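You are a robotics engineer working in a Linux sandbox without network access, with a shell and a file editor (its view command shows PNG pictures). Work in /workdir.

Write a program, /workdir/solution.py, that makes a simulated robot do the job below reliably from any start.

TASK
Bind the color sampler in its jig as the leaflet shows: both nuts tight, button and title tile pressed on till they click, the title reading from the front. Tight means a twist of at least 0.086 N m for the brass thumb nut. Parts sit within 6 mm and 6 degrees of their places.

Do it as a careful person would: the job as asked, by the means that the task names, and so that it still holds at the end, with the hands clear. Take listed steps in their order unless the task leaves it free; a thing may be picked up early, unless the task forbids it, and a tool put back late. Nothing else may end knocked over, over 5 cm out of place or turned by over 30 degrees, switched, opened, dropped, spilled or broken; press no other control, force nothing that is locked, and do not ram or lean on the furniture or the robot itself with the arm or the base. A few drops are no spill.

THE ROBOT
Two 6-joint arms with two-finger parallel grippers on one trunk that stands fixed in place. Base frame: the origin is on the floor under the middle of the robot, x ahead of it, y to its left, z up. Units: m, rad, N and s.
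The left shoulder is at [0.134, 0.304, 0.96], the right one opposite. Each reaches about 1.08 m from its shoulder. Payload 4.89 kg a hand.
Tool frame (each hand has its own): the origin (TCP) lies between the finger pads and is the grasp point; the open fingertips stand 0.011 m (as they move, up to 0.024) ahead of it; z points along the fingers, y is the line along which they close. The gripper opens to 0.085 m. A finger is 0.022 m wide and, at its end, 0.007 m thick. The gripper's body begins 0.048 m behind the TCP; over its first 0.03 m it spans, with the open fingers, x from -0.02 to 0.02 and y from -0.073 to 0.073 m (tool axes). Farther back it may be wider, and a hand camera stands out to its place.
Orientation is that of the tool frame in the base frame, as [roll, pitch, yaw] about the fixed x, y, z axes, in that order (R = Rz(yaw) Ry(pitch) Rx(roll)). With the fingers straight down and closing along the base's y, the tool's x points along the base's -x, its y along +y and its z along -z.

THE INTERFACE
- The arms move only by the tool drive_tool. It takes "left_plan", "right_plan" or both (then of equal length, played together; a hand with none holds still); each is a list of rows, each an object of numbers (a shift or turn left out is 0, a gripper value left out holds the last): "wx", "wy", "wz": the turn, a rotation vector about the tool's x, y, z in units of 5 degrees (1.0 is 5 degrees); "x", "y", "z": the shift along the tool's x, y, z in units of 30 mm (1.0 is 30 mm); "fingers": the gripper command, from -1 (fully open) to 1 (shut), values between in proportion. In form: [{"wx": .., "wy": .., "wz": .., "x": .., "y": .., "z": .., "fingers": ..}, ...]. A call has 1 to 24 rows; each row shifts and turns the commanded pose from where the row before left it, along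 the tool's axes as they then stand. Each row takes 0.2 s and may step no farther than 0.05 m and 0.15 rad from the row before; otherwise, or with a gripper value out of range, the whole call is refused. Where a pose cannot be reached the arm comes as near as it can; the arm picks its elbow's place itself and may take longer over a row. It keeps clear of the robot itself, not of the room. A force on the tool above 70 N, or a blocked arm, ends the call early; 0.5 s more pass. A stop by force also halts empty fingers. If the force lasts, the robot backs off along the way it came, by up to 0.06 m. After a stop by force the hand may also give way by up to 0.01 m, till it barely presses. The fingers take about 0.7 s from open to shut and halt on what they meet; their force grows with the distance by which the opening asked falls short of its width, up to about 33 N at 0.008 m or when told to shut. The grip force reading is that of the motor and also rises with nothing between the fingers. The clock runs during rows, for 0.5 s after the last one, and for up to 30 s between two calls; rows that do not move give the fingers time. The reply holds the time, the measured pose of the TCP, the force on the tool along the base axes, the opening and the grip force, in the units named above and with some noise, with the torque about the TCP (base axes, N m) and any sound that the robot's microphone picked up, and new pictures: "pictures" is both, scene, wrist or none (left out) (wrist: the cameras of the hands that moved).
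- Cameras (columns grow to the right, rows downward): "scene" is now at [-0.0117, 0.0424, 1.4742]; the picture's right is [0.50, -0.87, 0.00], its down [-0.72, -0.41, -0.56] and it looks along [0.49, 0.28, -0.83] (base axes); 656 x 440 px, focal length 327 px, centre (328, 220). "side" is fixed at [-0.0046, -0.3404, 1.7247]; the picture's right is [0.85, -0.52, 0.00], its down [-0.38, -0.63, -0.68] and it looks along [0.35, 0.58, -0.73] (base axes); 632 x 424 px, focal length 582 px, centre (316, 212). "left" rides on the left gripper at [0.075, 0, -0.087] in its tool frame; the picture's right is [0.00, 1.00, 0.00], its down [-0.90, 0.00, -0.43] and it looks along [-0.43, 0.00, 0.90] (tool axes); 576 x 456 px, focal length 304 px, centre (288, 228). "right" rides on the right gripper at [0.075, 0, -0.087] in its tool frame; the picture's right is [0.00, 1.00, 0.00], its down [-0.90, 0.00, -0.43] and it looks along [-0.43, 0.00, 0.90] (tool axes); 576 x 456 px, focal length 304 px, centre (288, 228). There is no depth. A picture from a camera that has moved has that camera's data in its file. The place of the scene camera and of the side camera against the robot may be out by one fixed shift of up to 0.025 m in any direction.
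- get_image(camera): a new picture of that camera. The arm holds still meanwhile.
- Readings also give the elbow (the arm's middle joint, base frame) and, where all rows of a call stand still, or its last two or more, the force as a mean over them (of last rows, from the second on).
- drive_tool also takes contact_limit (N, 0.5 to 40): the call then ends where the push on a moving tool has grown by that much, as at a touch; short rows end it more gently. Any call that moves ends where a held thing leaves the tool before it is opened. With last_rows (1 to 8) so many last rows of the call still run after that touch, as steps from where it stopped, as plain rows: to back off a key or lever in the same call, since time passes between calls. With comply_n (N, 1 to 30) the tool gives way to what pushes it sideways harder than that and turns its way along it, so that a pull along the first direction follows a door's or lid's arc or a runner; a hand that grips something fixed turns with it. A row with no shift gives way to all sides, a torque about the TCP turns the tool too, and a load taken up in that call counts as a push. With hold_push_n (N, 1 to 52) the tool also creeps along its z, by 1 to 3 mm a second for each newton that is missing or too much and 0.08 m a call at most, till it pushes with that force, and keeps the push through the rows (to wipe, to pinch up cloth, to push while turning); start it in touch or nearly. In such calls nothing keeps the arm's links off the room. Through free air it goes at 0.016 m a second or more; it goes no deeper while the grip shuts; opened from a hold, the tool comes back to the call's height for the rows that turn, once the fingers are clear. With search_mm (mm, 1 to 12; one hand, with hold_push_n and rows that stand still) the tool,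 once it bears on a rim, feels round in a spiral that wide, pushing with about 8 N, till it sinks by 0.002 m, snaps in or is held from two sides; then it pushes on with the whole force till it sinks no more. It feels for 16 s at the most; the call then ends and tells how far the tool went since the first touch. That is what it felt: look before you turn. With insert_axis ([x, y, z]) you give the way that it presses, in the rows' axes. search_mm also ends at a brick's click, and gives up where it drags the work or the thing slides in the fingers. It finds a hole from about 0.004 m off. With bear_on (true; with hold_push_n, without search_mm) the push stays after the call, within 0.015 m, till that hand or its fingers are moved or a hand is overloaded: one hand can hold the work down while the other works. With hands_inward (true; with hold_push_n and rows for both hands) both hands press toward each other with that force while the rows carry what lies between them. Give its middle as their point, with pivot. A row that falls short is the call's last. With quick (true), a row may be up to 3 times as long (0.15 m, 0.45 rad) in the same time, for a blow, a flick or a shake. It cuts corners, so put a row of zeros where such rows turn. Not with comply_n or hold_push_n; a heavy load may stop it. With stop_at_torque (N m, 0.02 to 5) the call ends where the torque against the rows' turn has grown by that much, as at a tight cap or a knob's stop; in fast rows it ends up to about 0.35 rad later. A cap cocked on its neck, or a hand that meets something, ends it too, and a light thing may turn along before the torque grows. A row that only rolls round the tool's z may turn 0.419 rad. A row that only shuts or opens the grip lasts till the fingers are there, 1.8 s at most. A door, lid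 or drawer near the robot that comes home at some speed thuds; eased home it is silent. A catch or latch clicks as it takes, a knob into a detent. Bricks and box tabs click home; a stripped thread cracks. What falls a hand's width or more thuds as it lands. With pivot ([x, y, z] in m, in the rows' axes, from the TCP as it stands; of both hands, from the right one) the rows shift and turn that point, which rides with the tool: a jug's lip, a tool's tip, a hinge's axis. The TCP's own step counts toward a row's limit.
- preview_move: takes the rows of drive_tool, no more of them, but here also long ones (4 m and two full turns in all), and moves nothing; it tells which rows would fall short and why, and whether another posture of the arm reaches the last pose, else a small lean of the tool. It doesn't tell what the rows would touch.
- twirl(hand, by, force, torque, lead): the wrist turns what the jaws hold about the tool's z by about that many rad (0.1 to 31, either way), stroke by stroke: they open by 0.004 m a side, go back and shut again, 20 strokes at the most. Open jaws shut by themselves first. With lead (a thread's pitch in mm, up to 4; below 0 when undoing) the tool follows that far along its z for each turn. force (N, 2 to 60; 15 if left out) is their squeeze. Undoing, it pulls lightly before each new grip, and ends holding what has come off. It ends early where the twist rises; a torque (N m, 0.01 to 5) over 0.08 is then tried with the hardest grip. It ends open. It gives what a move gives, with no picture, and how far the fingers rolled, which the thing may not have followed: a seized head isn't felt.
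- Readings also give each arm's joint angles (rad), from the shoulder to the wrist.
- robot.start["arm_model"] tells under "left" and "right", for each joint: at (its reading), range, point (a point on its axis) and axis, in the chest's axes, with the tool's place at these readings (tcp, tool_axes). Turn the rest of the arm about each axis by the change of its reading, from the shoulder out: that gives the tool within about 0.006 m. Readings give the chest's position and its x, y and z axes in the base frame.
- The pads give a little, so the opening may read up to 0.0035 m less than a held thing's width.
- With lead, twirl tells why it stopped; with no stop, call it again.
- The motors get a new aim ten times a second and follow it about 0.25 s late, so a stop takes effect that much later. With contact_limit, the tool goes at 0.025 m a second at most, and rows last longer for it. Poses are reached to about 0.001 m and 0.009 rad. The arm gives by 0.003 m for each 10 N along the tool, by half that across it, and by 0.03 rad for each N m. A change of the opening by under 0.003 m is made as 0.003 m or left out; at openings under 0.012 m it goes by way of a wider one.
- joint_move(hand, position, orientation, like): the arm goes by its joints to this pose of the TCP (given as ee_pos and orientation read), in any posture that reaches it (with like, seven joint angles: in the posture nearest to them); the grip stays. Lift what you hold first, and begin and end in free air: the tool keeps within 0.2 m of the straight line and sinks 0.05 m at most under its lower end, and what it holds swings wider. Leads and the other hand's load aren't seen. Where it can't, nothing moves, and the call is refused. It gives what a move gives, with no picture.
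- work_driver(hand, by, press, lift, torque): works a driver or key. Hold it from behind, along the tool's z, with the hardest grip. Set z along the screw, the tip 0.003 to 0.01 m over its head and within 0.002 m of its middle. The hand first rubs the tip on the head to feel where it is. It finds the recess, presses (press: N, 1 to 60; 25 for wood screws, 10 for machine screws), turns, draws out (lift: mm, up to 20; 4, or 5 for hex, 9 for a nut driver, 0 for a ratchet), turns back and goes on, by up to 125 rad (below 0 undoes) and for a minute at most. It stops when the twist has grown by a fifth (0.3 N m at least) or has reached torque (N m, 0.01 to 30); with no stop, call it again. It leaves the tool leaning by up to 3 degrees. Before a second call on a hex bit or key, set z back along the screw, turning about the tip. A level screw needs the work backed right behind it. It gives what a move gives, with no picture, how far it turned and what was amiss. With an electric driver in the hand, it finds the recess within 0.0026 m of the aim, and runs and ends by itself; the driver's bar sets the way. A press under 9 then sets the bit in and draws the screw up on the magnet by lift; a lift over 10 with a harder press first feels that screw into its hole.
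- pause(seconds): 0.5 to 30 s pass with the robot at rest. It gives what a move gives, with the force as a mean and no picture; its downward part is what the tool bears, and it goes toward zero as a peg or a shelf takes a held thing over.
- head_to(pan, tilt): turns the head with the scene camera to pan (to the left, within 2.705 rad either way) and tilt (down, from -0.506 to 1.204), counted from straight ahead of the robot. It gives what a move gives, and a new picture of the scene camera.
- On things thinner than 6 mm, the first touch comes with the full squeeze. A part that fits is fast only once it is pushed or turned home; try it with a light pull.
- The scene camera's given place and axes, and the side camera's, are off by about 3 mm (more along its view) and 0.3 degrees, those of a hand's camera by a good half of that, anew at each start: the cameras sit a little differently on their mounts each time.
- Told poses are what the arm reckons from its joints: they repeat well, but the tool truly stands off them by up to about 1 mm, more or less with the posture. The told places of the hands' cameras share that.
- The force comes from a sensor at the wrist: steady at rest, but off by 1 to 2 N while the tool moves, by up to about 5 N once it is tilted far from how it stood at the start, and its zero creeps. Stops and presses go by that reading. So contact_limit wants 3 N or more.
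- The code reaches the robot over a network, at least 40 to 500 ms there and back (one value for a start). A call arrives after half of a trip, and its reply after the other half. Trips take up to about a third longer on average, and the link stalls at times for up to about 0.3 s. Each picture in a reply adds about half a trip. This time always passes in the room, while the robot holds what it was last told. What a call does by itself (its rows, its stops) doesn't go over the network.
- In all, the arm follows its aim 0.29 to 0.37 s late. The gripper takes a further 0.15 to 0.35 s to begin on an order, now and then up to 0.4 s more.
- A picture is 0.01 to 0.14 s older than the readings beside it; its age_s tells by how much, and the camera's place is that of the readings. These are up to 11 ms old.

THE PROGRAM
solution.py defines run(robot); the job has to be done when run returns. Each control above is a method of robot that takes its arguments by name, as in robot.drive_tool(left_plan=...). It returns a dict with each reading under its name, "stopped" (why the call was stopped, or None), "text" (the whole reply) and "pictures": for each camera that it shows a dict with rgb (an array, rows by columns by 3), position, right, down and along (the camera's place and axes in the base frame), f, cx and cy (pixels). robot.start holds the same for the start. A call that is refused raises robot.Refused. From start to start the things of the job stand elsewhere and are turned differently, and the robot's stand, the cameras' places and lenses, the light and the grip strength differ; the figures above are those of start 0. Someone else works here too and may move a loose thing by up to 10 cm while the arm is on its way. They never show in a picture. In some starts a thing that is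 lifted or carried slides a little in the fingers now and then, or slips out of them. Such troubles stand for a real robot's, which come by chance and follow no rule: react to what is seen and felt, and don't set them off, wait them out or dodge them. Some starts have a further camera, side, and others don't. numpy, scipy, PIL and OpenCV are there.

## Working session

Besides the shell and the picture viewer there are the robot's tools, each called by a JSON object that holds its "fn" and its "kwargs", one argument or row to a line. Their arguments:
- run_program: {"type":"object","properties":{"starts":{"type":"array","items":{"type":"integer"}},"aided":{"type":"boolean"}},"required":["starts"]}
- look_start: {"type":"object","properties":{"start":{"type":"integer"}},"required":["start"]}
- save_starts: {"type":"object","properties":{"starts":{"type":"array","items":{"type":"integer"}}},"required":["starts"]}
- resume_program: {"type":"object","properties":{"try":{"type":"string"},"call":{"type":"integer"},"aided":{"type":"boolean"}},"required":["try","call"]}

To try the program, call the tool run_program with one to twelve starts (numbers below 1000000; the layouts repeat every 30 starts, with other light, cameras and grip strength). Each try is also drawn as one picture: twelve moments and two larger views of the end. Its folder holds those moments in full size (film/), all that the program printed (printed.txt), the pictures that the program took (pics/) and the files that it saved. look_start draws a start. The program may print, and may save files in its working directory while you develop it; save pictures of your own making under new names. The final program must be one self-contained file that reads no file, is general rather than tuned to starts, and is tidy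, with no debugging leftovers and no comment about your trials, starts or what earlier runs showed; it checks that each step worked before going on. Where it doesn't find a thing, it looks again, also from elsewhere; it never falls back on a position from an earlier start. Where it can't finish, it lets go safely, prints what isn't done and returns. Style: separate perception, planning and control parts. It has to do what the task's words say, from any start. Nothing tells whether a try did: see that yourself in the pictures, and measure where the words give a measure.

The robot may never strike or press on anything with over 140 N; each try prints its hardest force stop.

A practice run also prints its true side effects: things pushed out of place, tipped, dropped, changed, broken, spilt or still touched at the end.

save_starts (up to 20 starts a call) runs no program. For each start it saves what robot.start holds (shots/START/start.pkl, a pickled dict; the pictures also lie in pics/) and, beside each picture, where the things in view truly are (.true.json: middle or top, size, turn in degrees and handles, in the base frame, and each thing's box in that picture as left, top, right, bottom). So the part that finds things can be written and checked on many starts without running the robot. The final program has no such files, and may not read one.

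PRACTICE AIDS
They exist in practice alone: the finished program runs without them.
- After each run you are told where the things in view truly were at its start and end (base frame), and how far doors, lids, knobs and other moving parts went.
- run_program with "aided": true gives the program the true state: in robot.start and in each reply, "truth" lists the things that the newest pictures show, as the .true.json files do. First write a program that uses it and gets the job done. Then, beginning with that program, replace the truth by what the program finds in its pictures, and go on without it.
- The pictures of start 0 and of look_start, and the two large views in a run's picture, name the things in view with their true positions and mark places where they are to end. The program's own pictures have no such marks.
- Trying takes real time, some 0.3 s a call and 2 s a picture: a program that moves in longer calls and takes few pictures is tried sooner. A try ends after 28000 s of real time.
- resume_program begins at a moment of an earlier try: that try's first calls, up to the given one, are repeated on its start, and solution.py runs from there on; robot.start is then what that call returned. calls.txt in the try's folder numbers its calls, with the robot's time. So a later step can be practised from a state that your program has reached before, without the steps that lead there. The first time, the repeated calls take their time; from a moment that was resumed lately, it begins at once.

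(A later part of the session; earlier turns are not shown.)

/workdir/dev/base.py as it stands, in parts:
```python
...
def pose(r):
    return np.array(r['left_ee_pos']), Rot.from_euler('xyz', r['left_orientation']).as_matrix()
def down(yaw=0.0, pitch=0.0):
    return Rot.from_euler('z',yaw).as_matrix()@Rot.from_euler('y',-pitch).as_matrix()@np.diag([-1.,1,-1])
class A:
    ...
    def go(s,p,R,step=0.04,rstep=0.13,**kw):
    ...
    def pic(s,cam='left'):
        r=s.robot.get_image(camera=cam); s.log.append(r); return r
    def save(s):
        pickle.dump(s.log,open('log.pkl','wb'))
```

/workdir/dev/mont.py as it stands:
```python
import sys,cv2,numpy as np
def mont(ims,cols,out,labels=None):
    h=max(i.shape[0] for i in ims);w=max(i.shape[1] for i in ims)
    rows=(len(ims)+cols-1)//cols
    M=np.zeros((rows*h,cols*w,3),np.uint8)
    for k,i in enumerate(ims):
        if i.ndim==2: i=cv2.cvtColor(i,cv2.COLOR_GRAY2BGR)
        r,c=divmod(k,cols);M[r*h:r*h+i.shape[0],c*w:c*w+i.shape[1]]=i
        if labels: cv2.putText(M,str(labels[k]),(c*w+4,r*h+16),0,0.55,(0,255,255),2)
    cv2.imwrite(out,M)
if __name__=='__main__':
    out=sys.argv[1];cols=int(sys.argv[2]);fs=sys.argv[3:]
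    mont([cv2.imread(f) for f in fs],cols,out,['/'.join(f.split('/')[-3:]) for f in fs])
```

View /workdir/view/a.png

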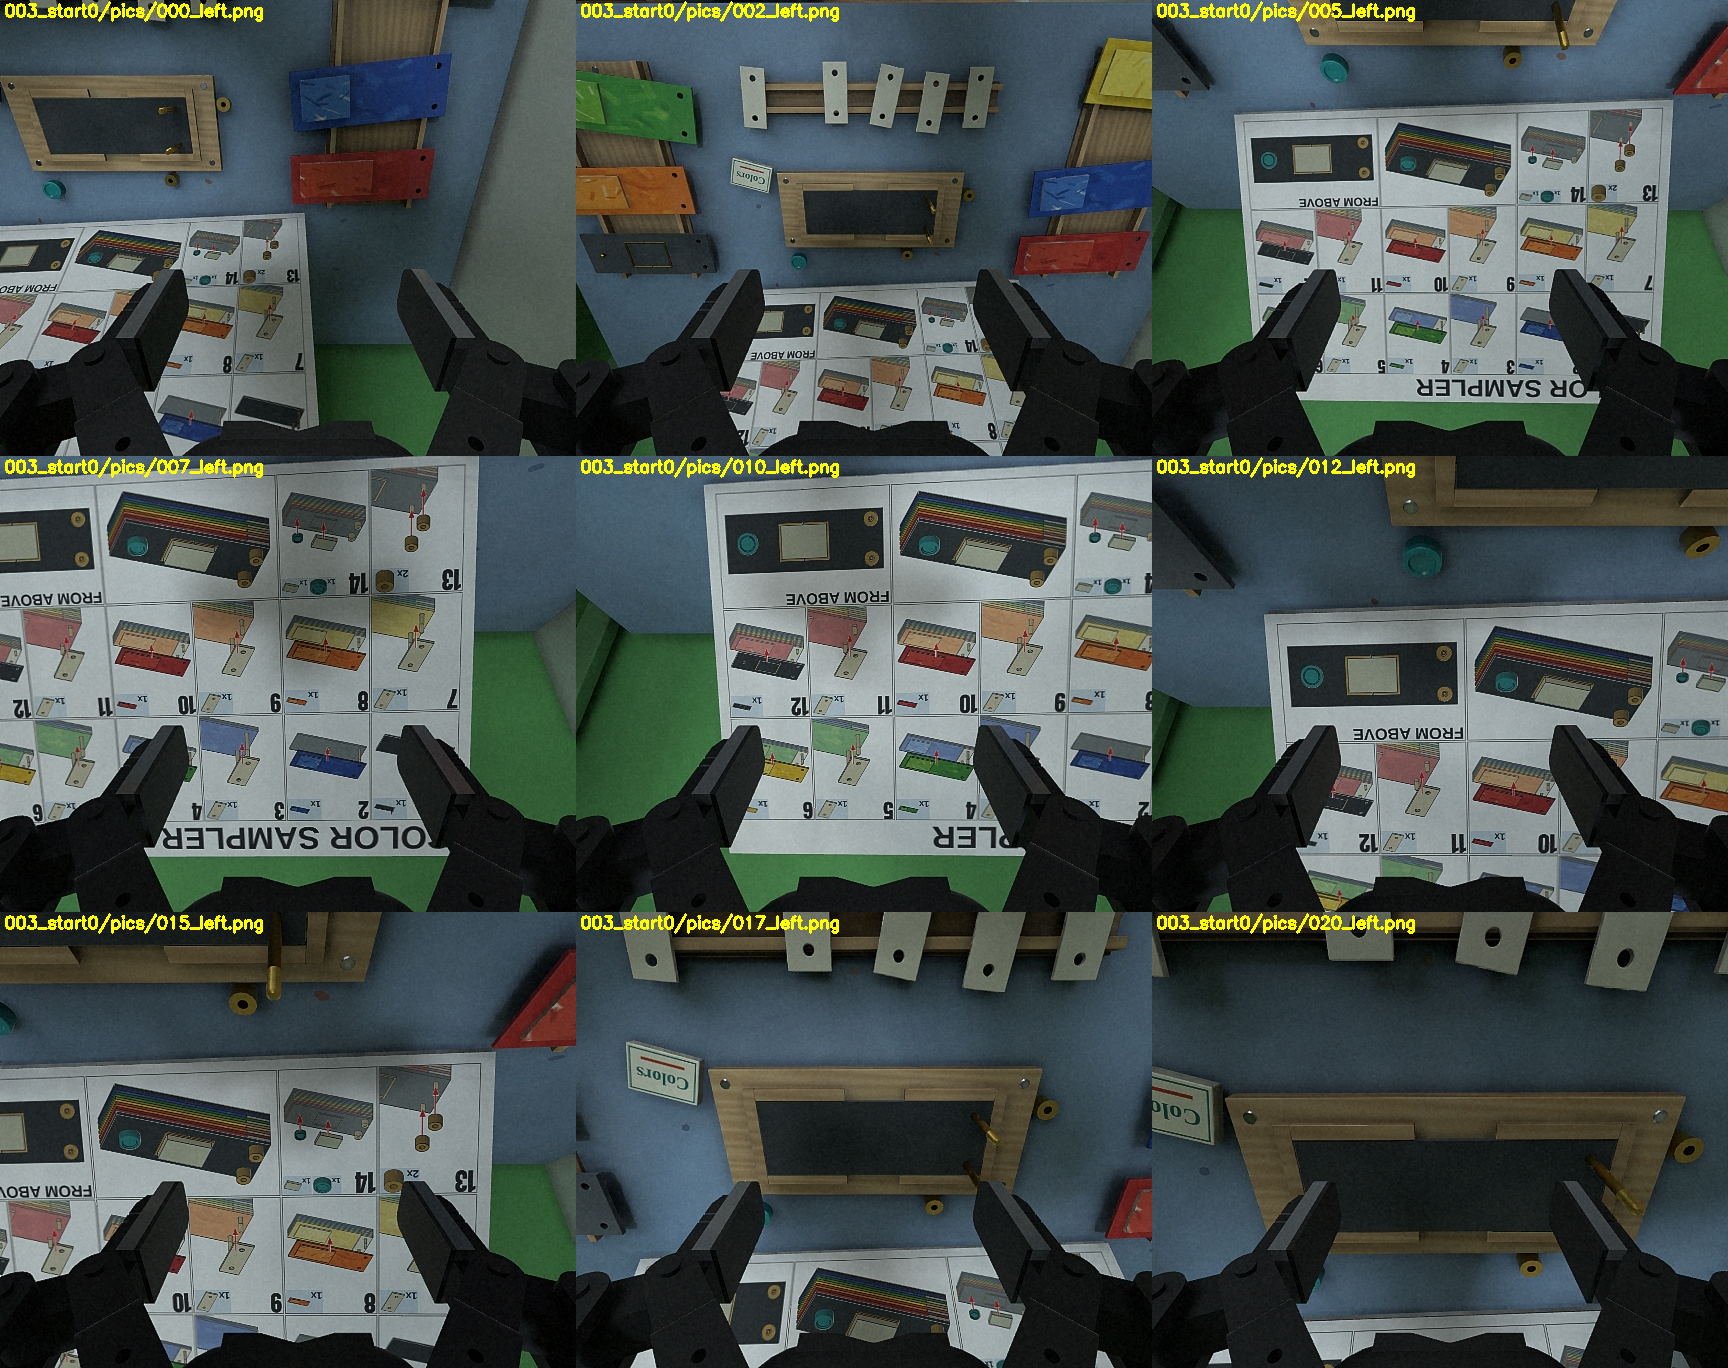

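View /workdir/view/b.png

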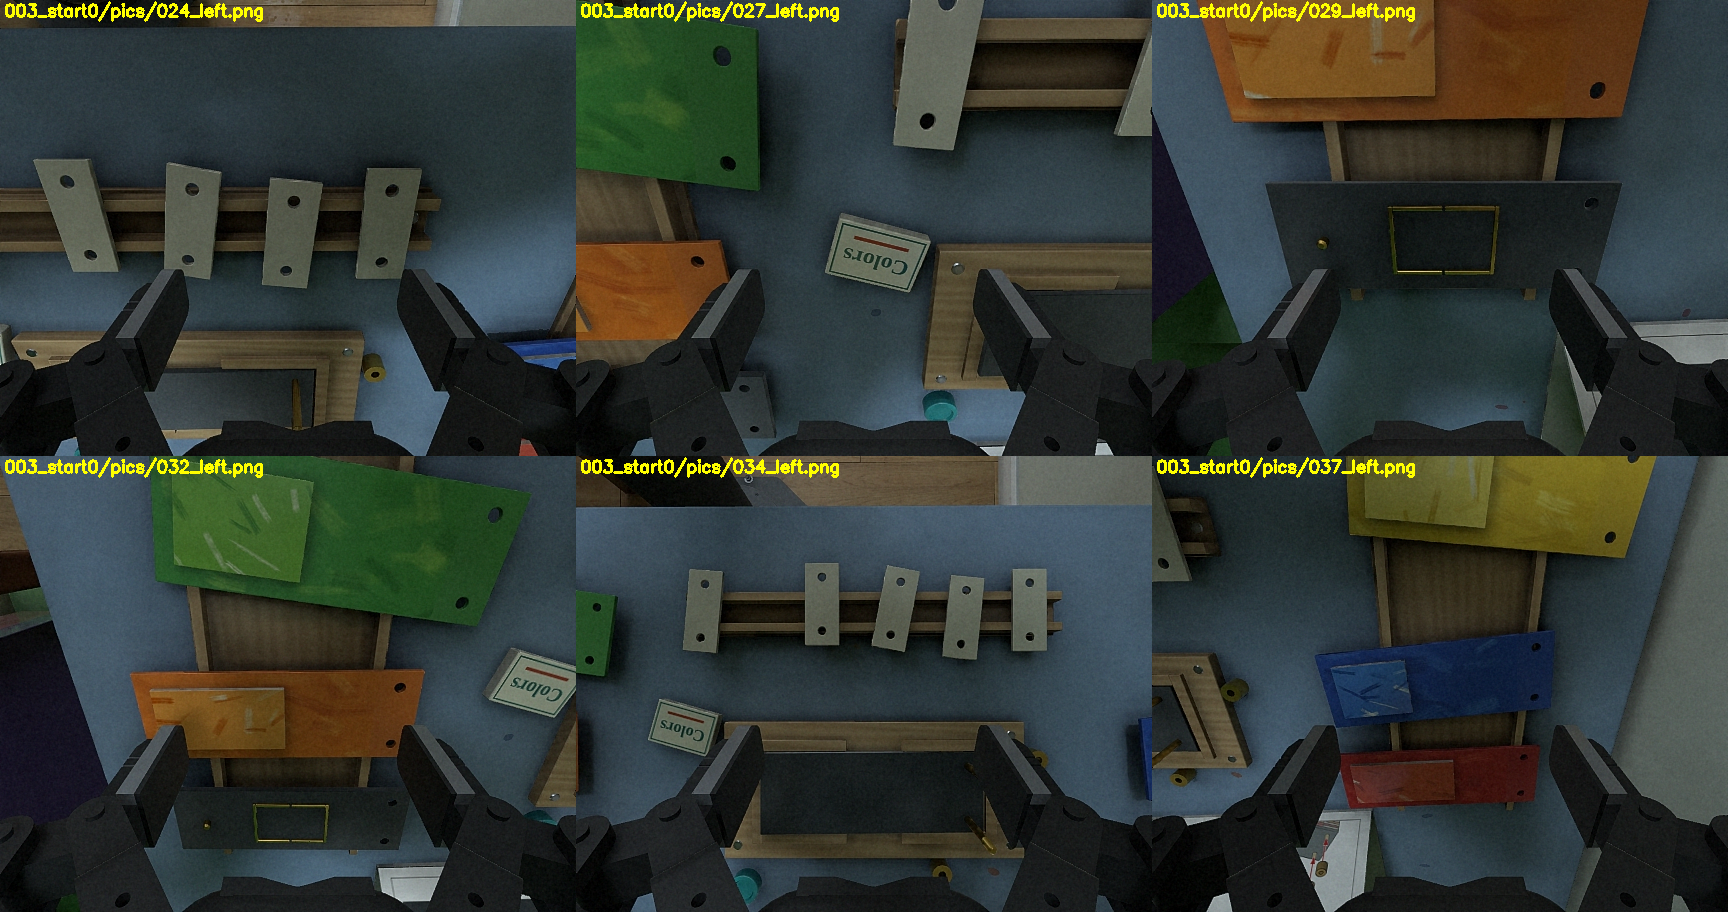

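```bash
cd /workdir; python3 - <<'E'
import cv2,numpy as np
d='runs/003_start0/pics/'
def up(f,box,s):
    i=cv2.imread(d+f); x0,y0,x1,y1=box; i=i[y0:y1,x0:x1][::-1,::-1]
    i=cv2.resize(i,None,fx=s,fy=s,interpolation=cv2.INTER_CUBIC)
    return np.clip(i*1.5,0,255).astype(np.uint8)
cv2.imwrite('view/a.png',up('007_left.png',(0,0,490,410),3))
cv2.imwrite('view/b.png',up('010_left.png',(120,0,576,410),3))
cv2.imwrite('view/c.png',up('012_left.png',(110,150,576,300),3.5))
E
```

```text
(no output)
```

View /workdir/view/a.png

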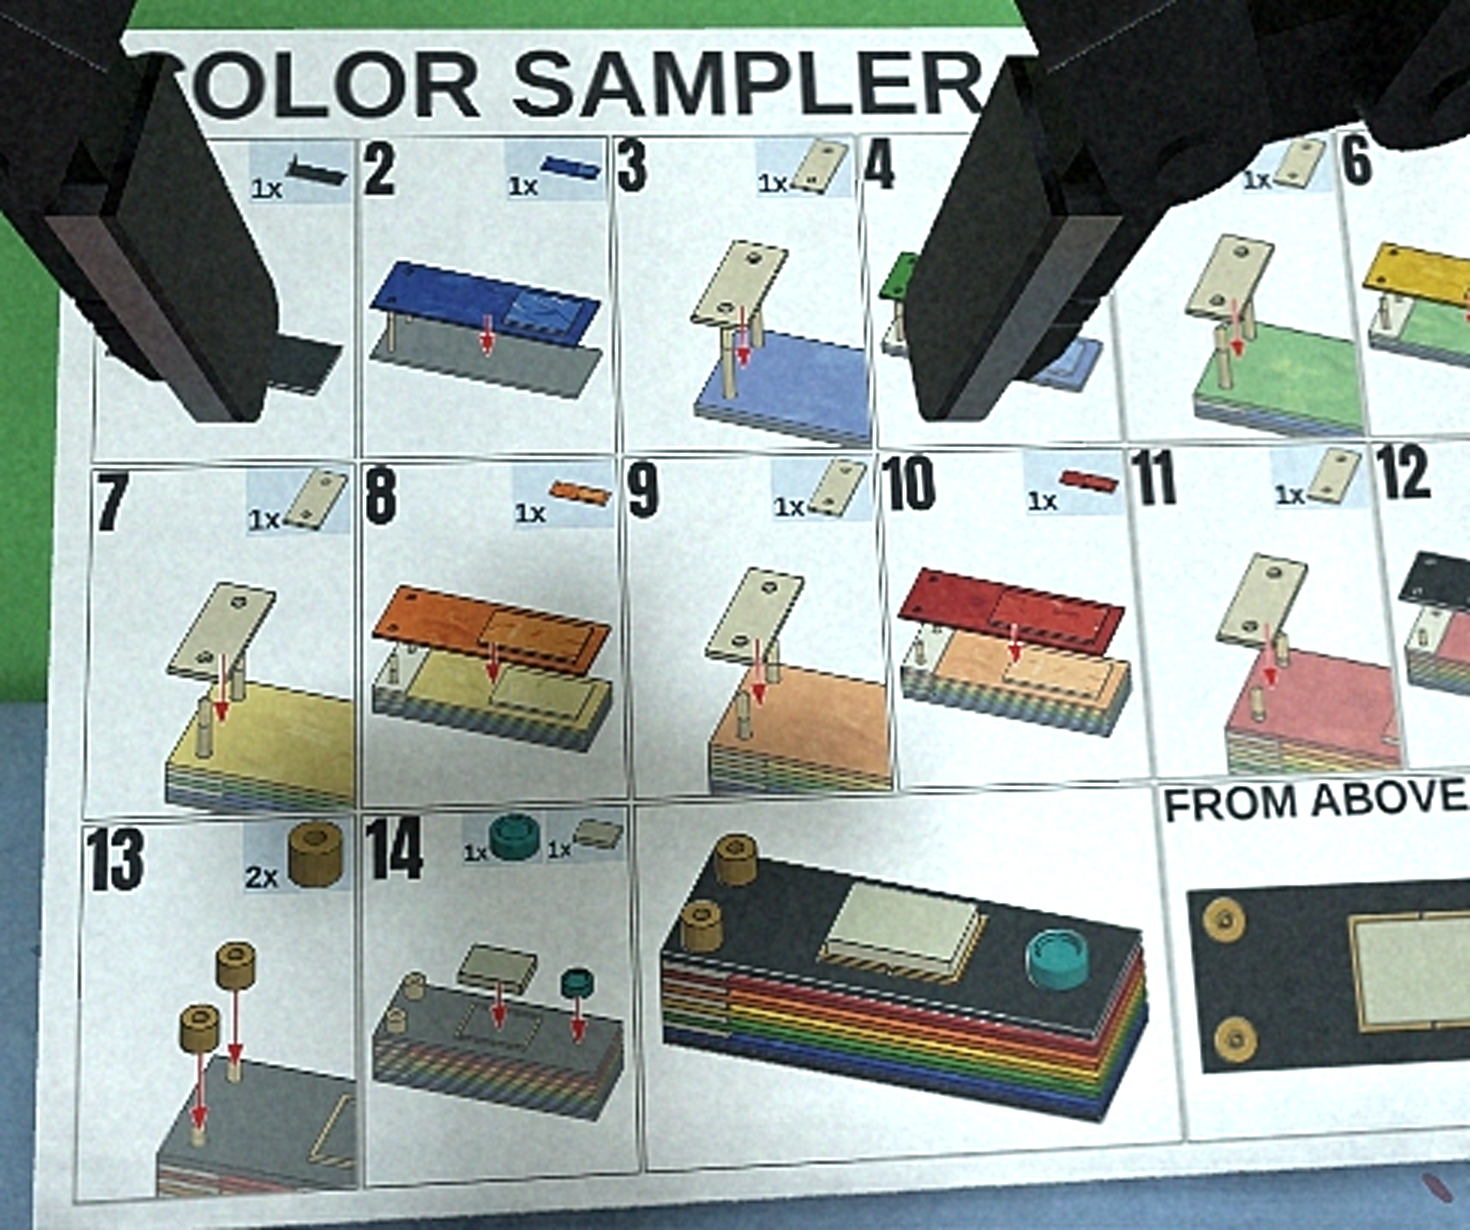

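View /workdir/view/c.png

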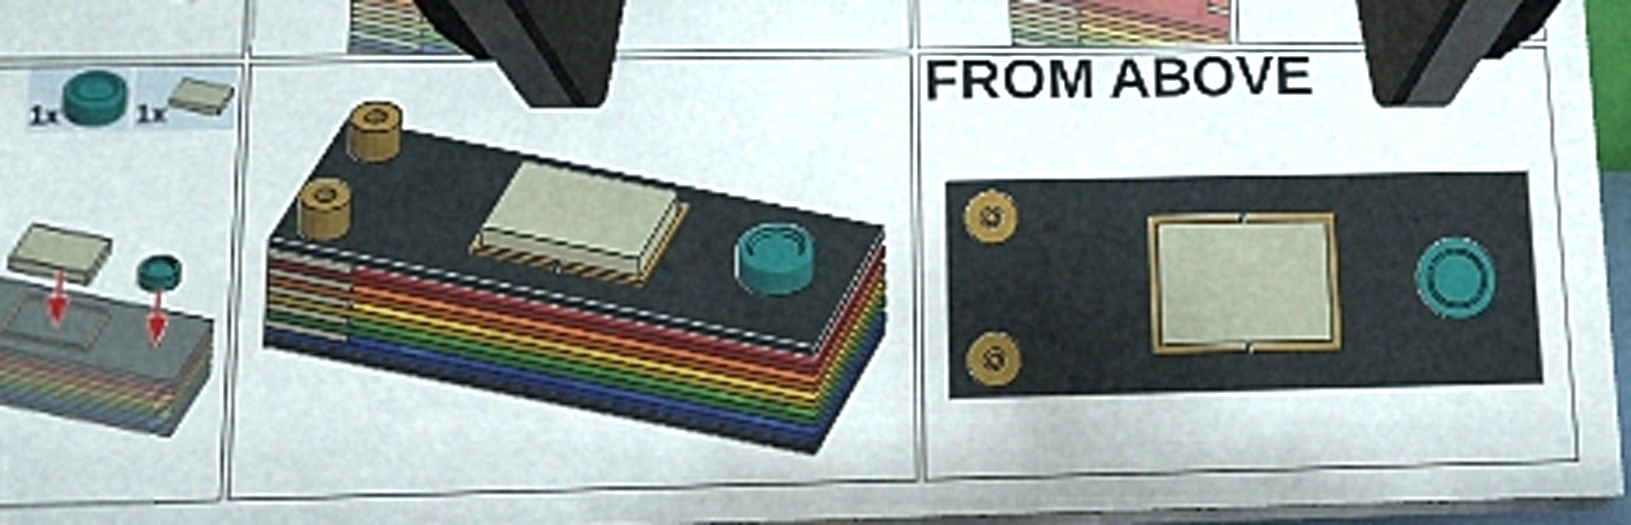

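```bash
cd /workdir; cat > dev/geo.py <<'E'
import numpy as np,cv2,pickle,json,glob
def proj(c,P):
    P=np.asarray(P,float)-np.asarray(c['position'])
    z=P@np.asarray(c['along'])
    return np.stack([c['cx']+c['f']*(P@np.asarray(c['right']))/z,c['cy']+c['f']*(P@np.asarray(c['down']))/z],-1)
def ray(c,uv):
    uv=np.asarray(uv,float)
    return np.asarray(c['along'])+((uv[...,0:1]-c['cx'])*np.asarray(c['right'])+(uv[...,1:2]-c['cy'])*np.asarray(c['down']))/c['f']
def back(c,uv,z):
    d=ray(c,uv); p=np.asarray(c['position'])
    return p+d*((z-p[2])/d[...,2:3])
def top(c,z,x0,x1,y0,y1,res):
    # rows: x decreasing, cols: y decreasing
    xs=np.arange(x1,x0,-res); ys=np.arange(y1,y0,-res)
    X,Y=np.meshgrid(xs,ys,indexing='ij')
    uv=proj(c,np.stack([X,Y,np.full_like(X,z)],-1)).astype(np.float32)-0.5
    return cv2.remap(c['rgb'],uv[...,0],uv[...,1],cv2.INTER_CUBIC)
def tri(cs,uvs):
    A=np.zeros((3,3));b=np.zeros(3)
    for c,uv in zip(cs,uvs):
        d=ray(c,uv);d/=np.linalg.norm(d);M=np.eye(3)-np.outer(d,d);A+=M;b+=M@np.asarray(c['position'])
    P=np.linalg.solve(A,b)
    return P,[np.round(proj(c,P)-uv,1) for c,uv in zip(cs,uvs)]
def load(f):
    c=json.load(open(f[:-4]+'.json')); c={k:(np.array(v) if isinstance(v,list) else v) for k,v in c.items()}
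    c['rgb']=cv2.imread(f)[...,::-1].copy(); return c
def truth(s):
    T={}
    for f in glob.glob(f'/workdir/shots/{s}/pics/*.true.json'):
        for t in json.load(open(f))['things']: T[(t['name'],tuple(t['centre']))]=t
    return list(T.values())
E
python3 - <<'E'
import sys; sys.path.insert(0,'dev')
from geo import *; from mont import mont
ims=[]
for s in range(30):
    c=load(f'shots/{s}/pics/000_side.png')
    y=[t for t in truth(s) if t['name']=='black front cover'][0]['centre'][1]
    i=top(c,0.75,0.24,1.15,y-0.16,y+0.75,0.0024)[...,::-1]
    ims.append(np.clip(i*1.4,0,255).astype(np.uint8))
mont(ims,5,'view/a.png',range(30))
E
```

```text
(no output)
```

View /workdir/view/a.png

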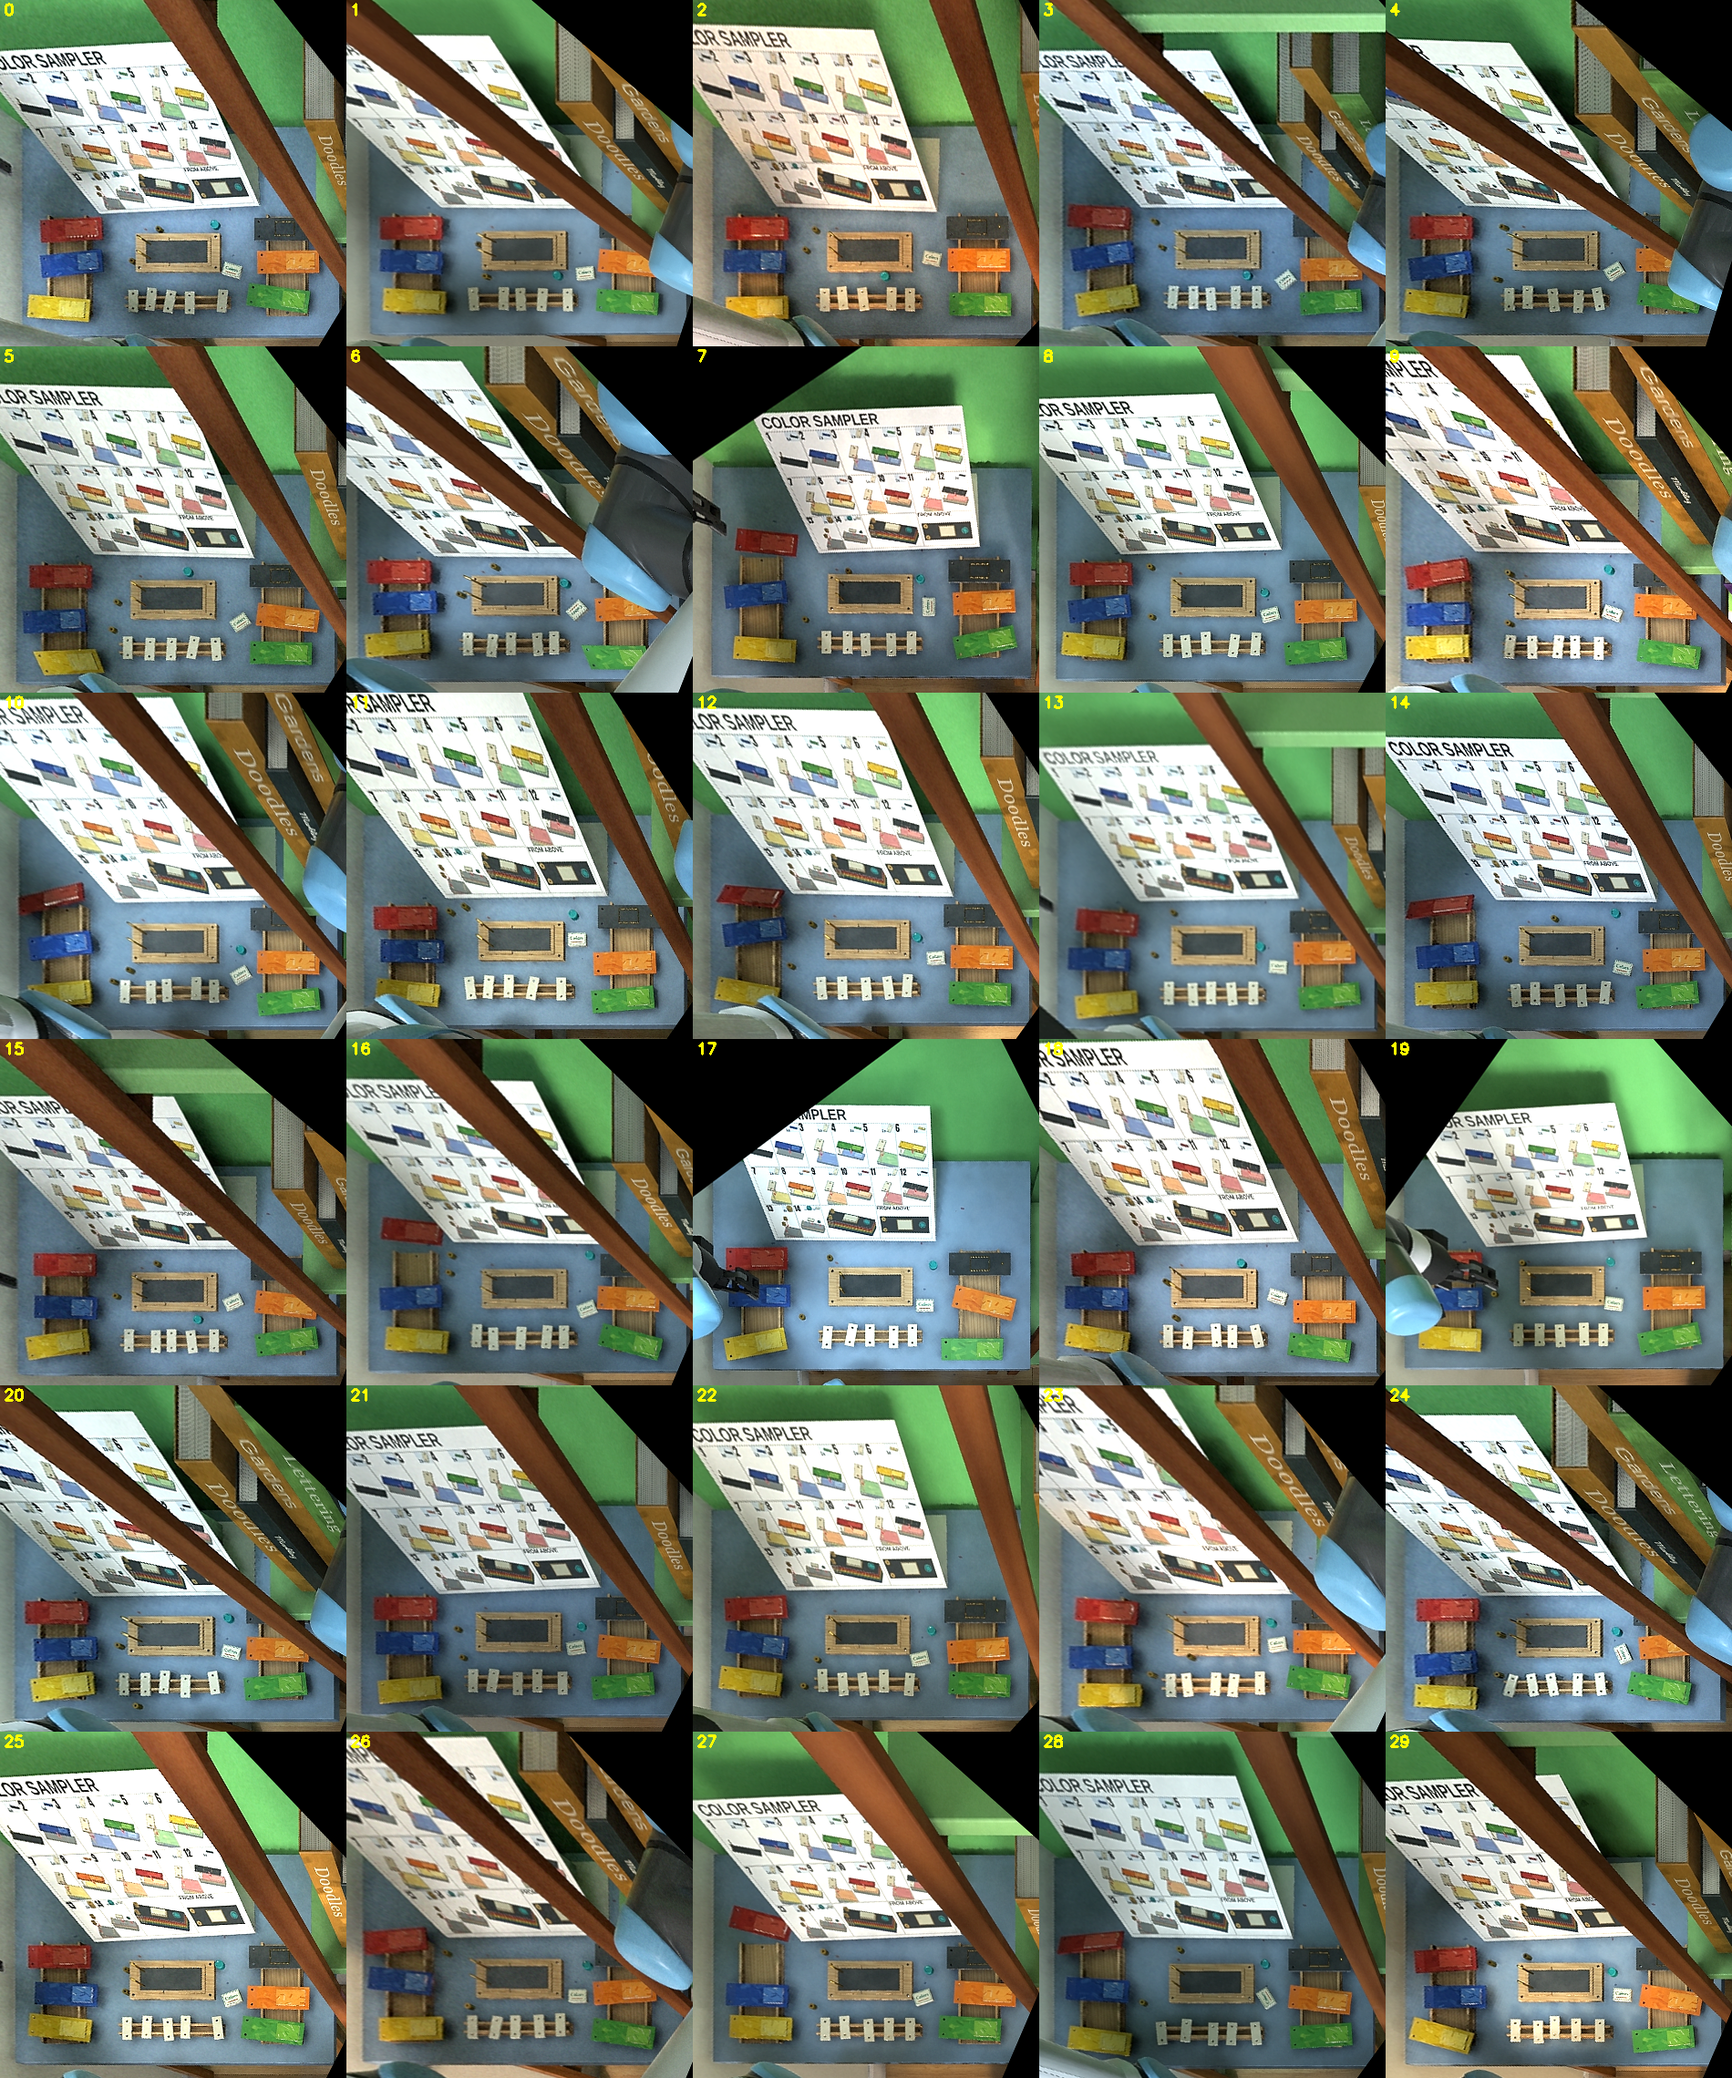

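```bash
cd /workdir; python3 - <<'E'
import sys; sys.path.insert(0,'dev')
from geo import *; from mont import mont
for s in range(30):
    for t in truth(s):
        nom={'painted':0.757,'spacer':0.755,'front':0.758,'thumb':0.745,'tile':0.744,'button':0.745}.get(t['name'].split()[1])
        if nom and (t['tilt']!=0 or abs(t['centre'][2]-nom)>0.0005): print(s,t['name'],t['centre'],t['size'],t['yaw'],t['tilt'],t['foot_top_z'])
import pickle
for s in range(30):
    d=pickle.load(open(f'shots/{s}/start.pkl','rb')); print(s,[(k,p['f'],p['rgb'].shape[:2]) for k,p in d['pictures'].items() if k in('left','scene')], end=' ')
    c=d['pictures']['left']
    from scipy.spatial.transform import Rotation as Rot
    R=Rot.from_euler('xyz',d['left_orientation']).as_matrix()
    print((R.T@(c['position']-d['left_ee_pos'])).round(4),(R.T@c['along']).round(3),(R.T@c['right']).round(3))
E
python3 dev/mont.py view/a.png 3 shots/{7,10,12,14,16,26,27,28,5}/pics/000_left.png
```

```text
5 yellow painted leaf [0.322, 0.577, 0.756] [0.16, 0.058, 0.006] -88.0 25 [0.74, 0.772]
6 green painted leaf [0.323, 0.043, 0.757] [0.16, 0.058, 0.006] -91.0 28 [0.74, 0.773]
7 red painted leaf [0.625, 0.589, 0.743] [0.16, 0.058, 0.006] -96.0 0 [0.74, 0.746]
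10 red painted leaf [0.602, 0.63, 0.754] [0.16, 0.058, 0.006] -72.0 12 [0.74, 0.767]
12 red painted leaf [0.6, 0.614, 0.753] [0.16, 0.058, 0.006] -96.0 16 [0.74, 0.766]
14 red painted leaf [0.587, 0.623, 0.757] [0.16, 0.058, 0.006] -81.0 19 [0.74, 0.773]
16 red painted leaf [0.643, 0.615, 0.743] [0.16, 0.058, 0.006] -97.0 0 [0.74, 0.746]
17 green painted leaf [0.323, 0.0, 0.756] [0.16, 0.058, 0.006] -90.0 28 [0.74, 0.773]
27 red painted leaf [0.64, 0.557, 0.743] [0.16, 0.058, 0.006] -105.0 0 [0.74, 0.746]
28 red painted leaf [0.593, 0.623, 0.755] [0.16, 0.058, 0.006] -83.0 18 [0.74, 0.769]
0 [('scene', 327.1, (440, 656)), ('left', 303.5, (456, 576))] [ 0.076   0.0003 -0.086 ] [-0.431  0.001  0.902] [ 0.001  1.    -0.001]
1 [('scene', 273.0, (440, 656)), ('left', 303.5, (456, 576))] [ 0.0758 -0.0001 -0.0867] [-0.429  0.     0.903] [-0.  1. -0.]
2 [('scene', 308.7, (440, 656)), ('left', 303.5, (456, 576))] [ 0.0758  0.0007 -0.0865] [-0.432 -0.     0.902] [-0.001  1.     0.   ]
3 [('scene', 312.8, (440, 656)), ('left', 303.5, (456, 576))] [ 0.0751 -0.0006 -0.0865] [-0.43   0.001  0.903] [0.003 1.    0.   ]
4 [('scene', 292.1, (440, 656)), ('left', 303.5, (456, 576))] [ 0.0746  0.0005 -0.0863] [-0.431  0.001  0.902] [ 0.     1.    -0.001]
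5 [('scene', 249.2, (440, 656)), ('left', 303.5, (456, 576))] [ 0.0747  0.0004 -0.0863] [-0.43   0.     0.903] [0.002 1.    0.   ]
6 [('scene', 285.1, (440, 656)), ('left', 303.5, (456, 576))] [ 0.0742 -0.0003 -0.0864] [-0.43   0.002  0.903] [ 0.002  1.    -0.001]
7 [('scene', 273.4, (440, 656)), ('left', 303.5, (456, 576))] [ 0.0755 -0.0008 -0.0861] [-0.429 -0.     0.903] [0. 1. 0.]
8 [('scene', 329.8, (440, 656)), ('left', 303.5, (456, 576))] [ 0.0743  0.0004 -0.0864] [-0.429  0.     0.903] [-0.001  1.    -0.001]
9 [('scene', 334.4, (440, 656)), ('left', 303.5, (456, 576))] [ 0.0756  0.0006 -0.0863] [-0.429 -0.001  0.903] [-0.002  1.     0.   ]
10 [('scene', 259.2, (440, 656)), ('left', 303.5, (456, 576))] [ 0.0757  0.0004 -0.0863] [-0.431 -0.     0.902] [0.002 1.    0.001]
11 [('scene', 340.8, (440, 656)), ('left', 303.5, (456, 576))] [ 0.0758 -0.0002 -0.0867] [-0.43   0.001  0.903] [-0.001  1.    -0.001]
12 [('scene', 250.1, (440, 656)), ('left', 303.5, (456, 576))] [ 0.075  -0.0012 -0.0862] [-0.431  0.001  0.903] [-0.001  1.    -0.001]
13 [('scene', 261.6, (440, 656)), ('left', 303.5, (456, 576))] [ 0.075   0.0004 -0.0865] [-0.431 -0.001  0.902] [0.001 1.    0.002]
14 [('scene', 326.0, (440, 656)), ('left', 303.5, (456, 576))] [ 0.0757  0.0004 -0.0864] [-0.43   0.001  0.903] [-0.001  1.    -0.002]
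15 [('scene', 256.9, (440, 656)), ('left', 303.5, (456, 576))] [ 0.0755  0.0008 -0.0865] [-0.43  -0.002  0.903] [-0.001  1.     0.002]
16 [('scene', 318.8, (440, 656)), ('left', 303.5, (456, 576))] [ 0.076  -0.0006 -0.0864] [-0.429  0.     0.903] [ 0.  1. -0.]
17 [('scene', 292.5, (440, 656)), ('left', 303.5, (456, 576))] [ 0.0752 -0.0007 -0.0861] [-0.43  -0.001  0.903] [-0.002  1.    -0.   ]
18 [('scene', 267.6, (440, 656)), ('left', 303.5, (456, 576))] [ 0.0755  0.0001 -0.0865] [-0.428  0.     0.904] [0.001 1.    0.001]
19 [('scene', 282.5, (440, 656)), ('left', 303.5, (456, 576))] [ 0.0748 -0.0005 -0.0866] [-0.43  -0.     0.903] [-0.  1. -0.]
20 [('scene', 296.4, (440, 656)), ('left', 303.5, (456, 576))] [ 0.0748  0.0006 -0.0864] [-0.43   0.002  0.903] [ 0.     1.    -0.002]
21 [('scene', 258.5, (440, 656)), ('left', 303.5, (456, 576))] [ 0.0741 -0.0004 -0.0863] [-0.429  0.     0.903] [-0.001  1.    -0.001]
22 [('scene', 246.3, (440, 656)), ('left', 303.5, (456, 576))] [ 0.0743 -0.0004 -0.0862] [-0.431  0.001  0.903] [0.003 1.    0.   ]
23 [('scene', 249.3, (440, 656)), ('left', 303.5, (456, 576))] [ 0.0756 -0.0002 -0.0864] [-0.431 -0.001  0.902] [-0.001  1.     0.001]
24 [('scene', 270.1, (440, 656)), ('left', 303.5, (456, 576))] [ 0.0743 -0.     -0.0866] [-0.429  0.001  0.903] [-0.002  1.    -0.002]
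25 [('scene', 283.0, (440, 656)), ('left', 303.5, (456, 576))] [ 0.0748  0.0001 -0.0866] [-0.43   0.     0.903] [0.001 1.    0.   ]
26 [('scene', 275.0, (440, 656)), ('left', 303.5, (456, 576))] [ 0.0755 -0.0005 -0.0863] [-0.432 -0.001  0.902] [-0.001  1.     0.001]
27 [('scene', 325.0, (440, 656)), ('left', 303.5, (456, 576))] [ 0.0751 -0.0009 -0.0866] [-0.431  0.     0.902] [ 0.  1. -0.]
28 [('scene', 317.8, (440, 656)), ('left', 303.5, (456, 576))] [ 0.0751  0.001  -0.0862] [-0.429 -0.003  0.903] [-0.001  1.     0.003]
29 [('scene', 247.5, (440, 656)), ('left', 303.5, (456, 576))] [ 0.0745  0.0001 -0.0864] [-0.431  0.001  0.902] [ 0.001  1.    -0.   ]
```

View /workdir/view/a.png

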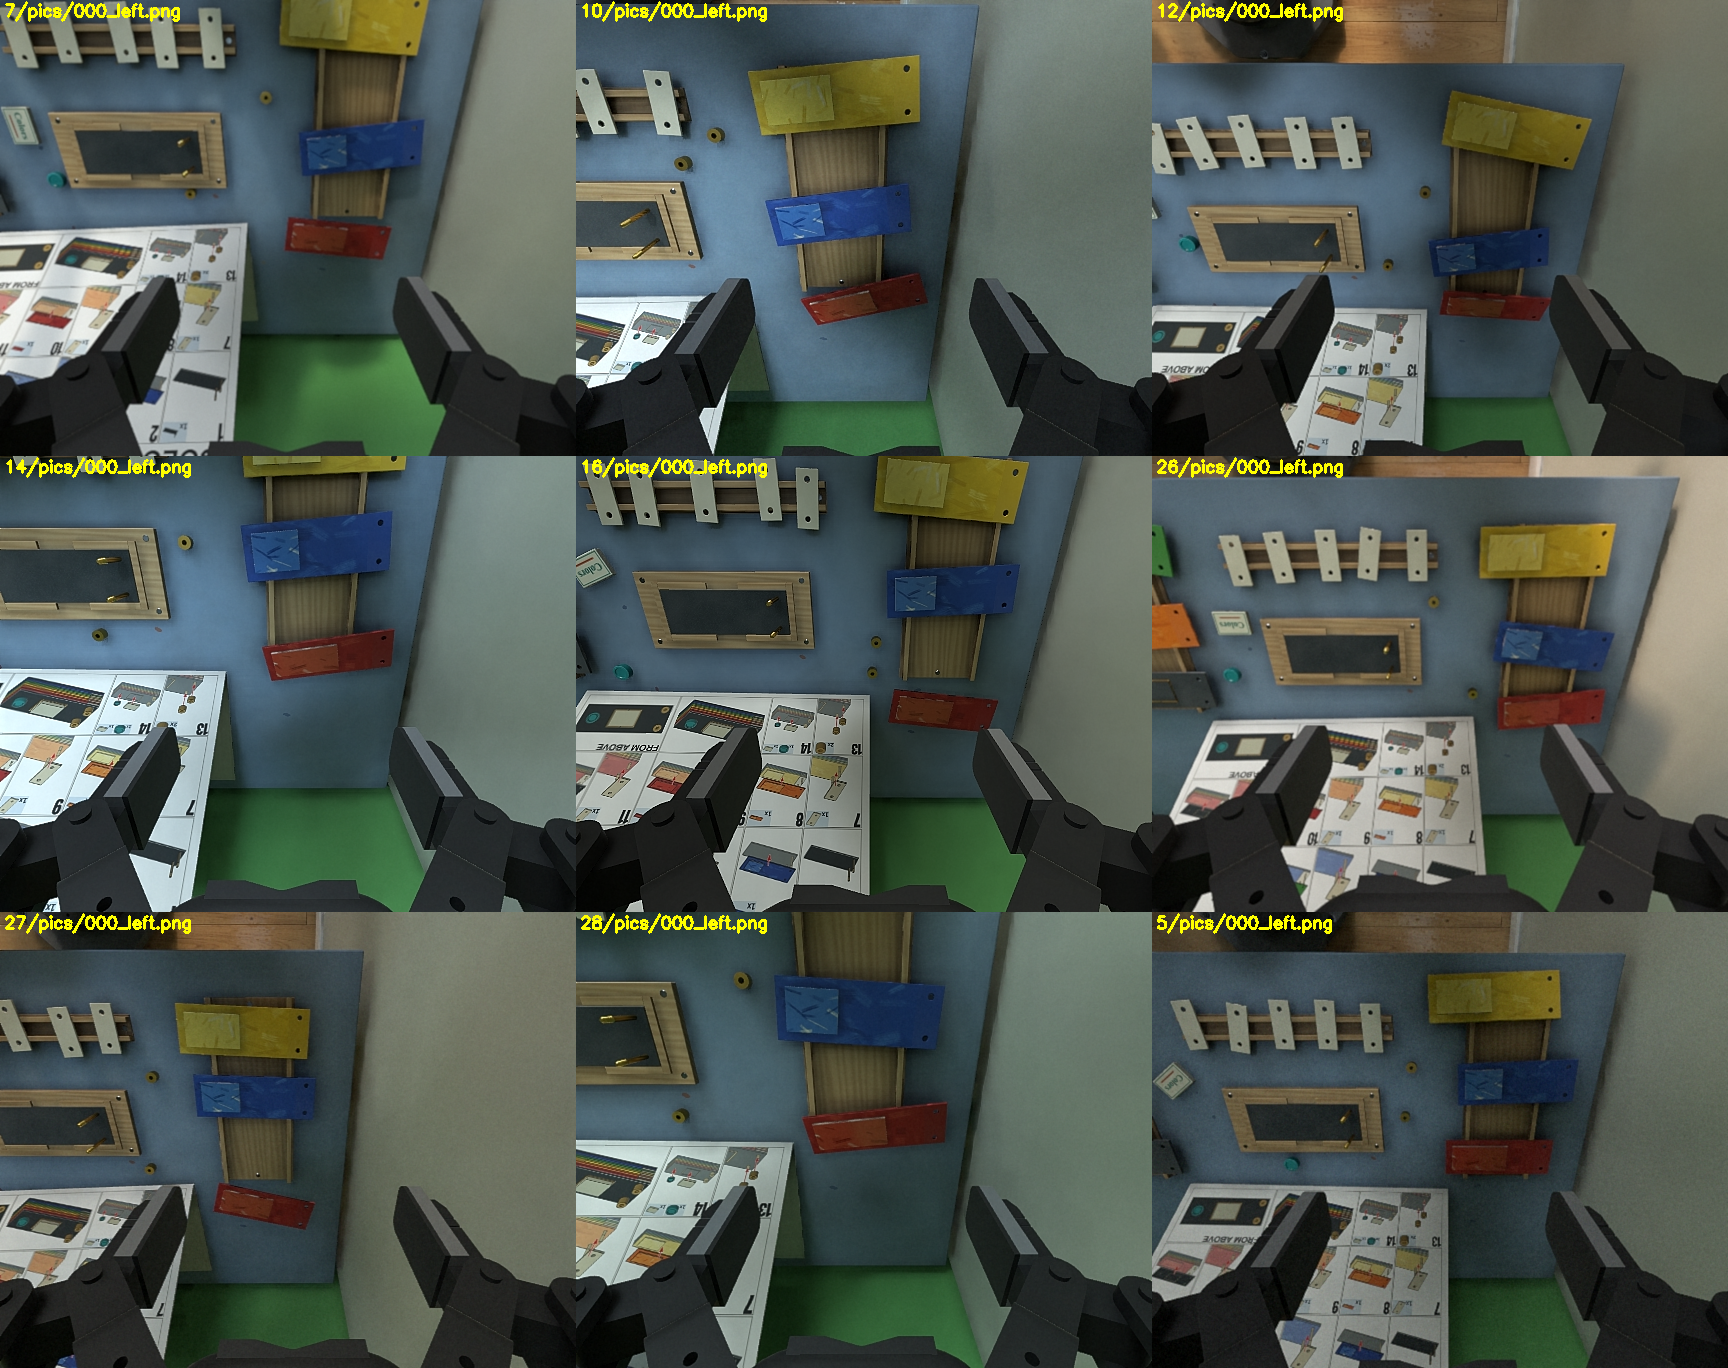

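```bash
cd /workdir; cat dev/base.py > solution.py; cat >> solution.py <<'E'
def run(robot):
    a=A(robot)
    p,R=pose(a.r)
    Y=-np.pi/2
    a.go([0.45,0.36,0.92],down(Y)); a.pic(); a.pic('side')
    P=[0.485,0.36,0.82]
    for i in range(5): a.go(P,down(Y))
    a.pic()
    def st(tag):
        p,R=pose(a.r); print(tag,((p-P)*1000).round(2),Rot.from_matrix(R@down(Y).T).as_rotvec().round(4),a.r['t'])
    for i in range(3):
        a.r=robot.drive_tool(left_plan=[{}]); st('zero')
    for i in range(10):
        a.r=robot.drive_tool(left_plan=[{'x':0.0002/0.03}]); st('+0.2 y')
    for i in range(10):
        a.r=robot.drive_tool(left_plan=[{'x':-0.0002/0.03}]); st('-0.2 y')
    for i in range(6):
        a.r=robot.drive_tool(left_plan=[{'wz':0.002/0.08727}]); st('rz')
    for i in range(6):
        a.r=robot.drive_tool(left_plan=[{'wz':-0.002/0.08727}]); st('-rz')
    for i in range(4):
        a.r=robot.drive_tool(left_plan=[{'z':0.003/0.03}]); st('dn3')
    for i in range(4):
        a.r=robot.drive_tool(left_plan=[{'z':-0.003/0.03}]); st('up3')
    a.r=robot.pause(seconds=2); st('pause')
    a.go([0.485,0.43,0.83],down(Y)); a.pic()
    a.go([0.485,0.40,0.83],down(Y)); a.pic()
    a.go([0.485,0.47,0.83],down(Y)); a.pic()
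    a.go([0.43,0.40,0.83],down(Y)); a.pic()
    a.go([0.54,0.40,0.83],down(Y)); a.pic()
    a.go([0.485,0.43,0.83],down(0)); a.pic()
    a.go([0.45,0.43,0.83],down(0,0.5)); a.pic()
    a.go([0.485,0.43,0.83],down(np.pi/2)); a.pic()
    a.go([0.485,0.38,0.83],down(0)); a.pic()
    a.go([0.36,0.43,0.80],down(Y)); a.pic()
    a.go([0.458,0.635,0.83],down(Y)); a.pic(); a.pic('side')
    a.go([0.458,0.635,0.79],down(Y)); a.pic()
    a.go([0.458,0.635,0.85],down(Y));
    a.go([0.545,0.08,0.83],down(Y)); a.pic(); a.pic('scene')
    a.go([0.545,0.03,0.80],down(Y)); a.pic()
    a.go([0.545,0.08,0.85],down(Y))
    a.go([0.563,0.25,0.80],down(Y)); a.pic()
    a.go([0.444,0.2,0.79],down(Y)); a.pic()
    a.save()
E
```

```text
(no output)
```

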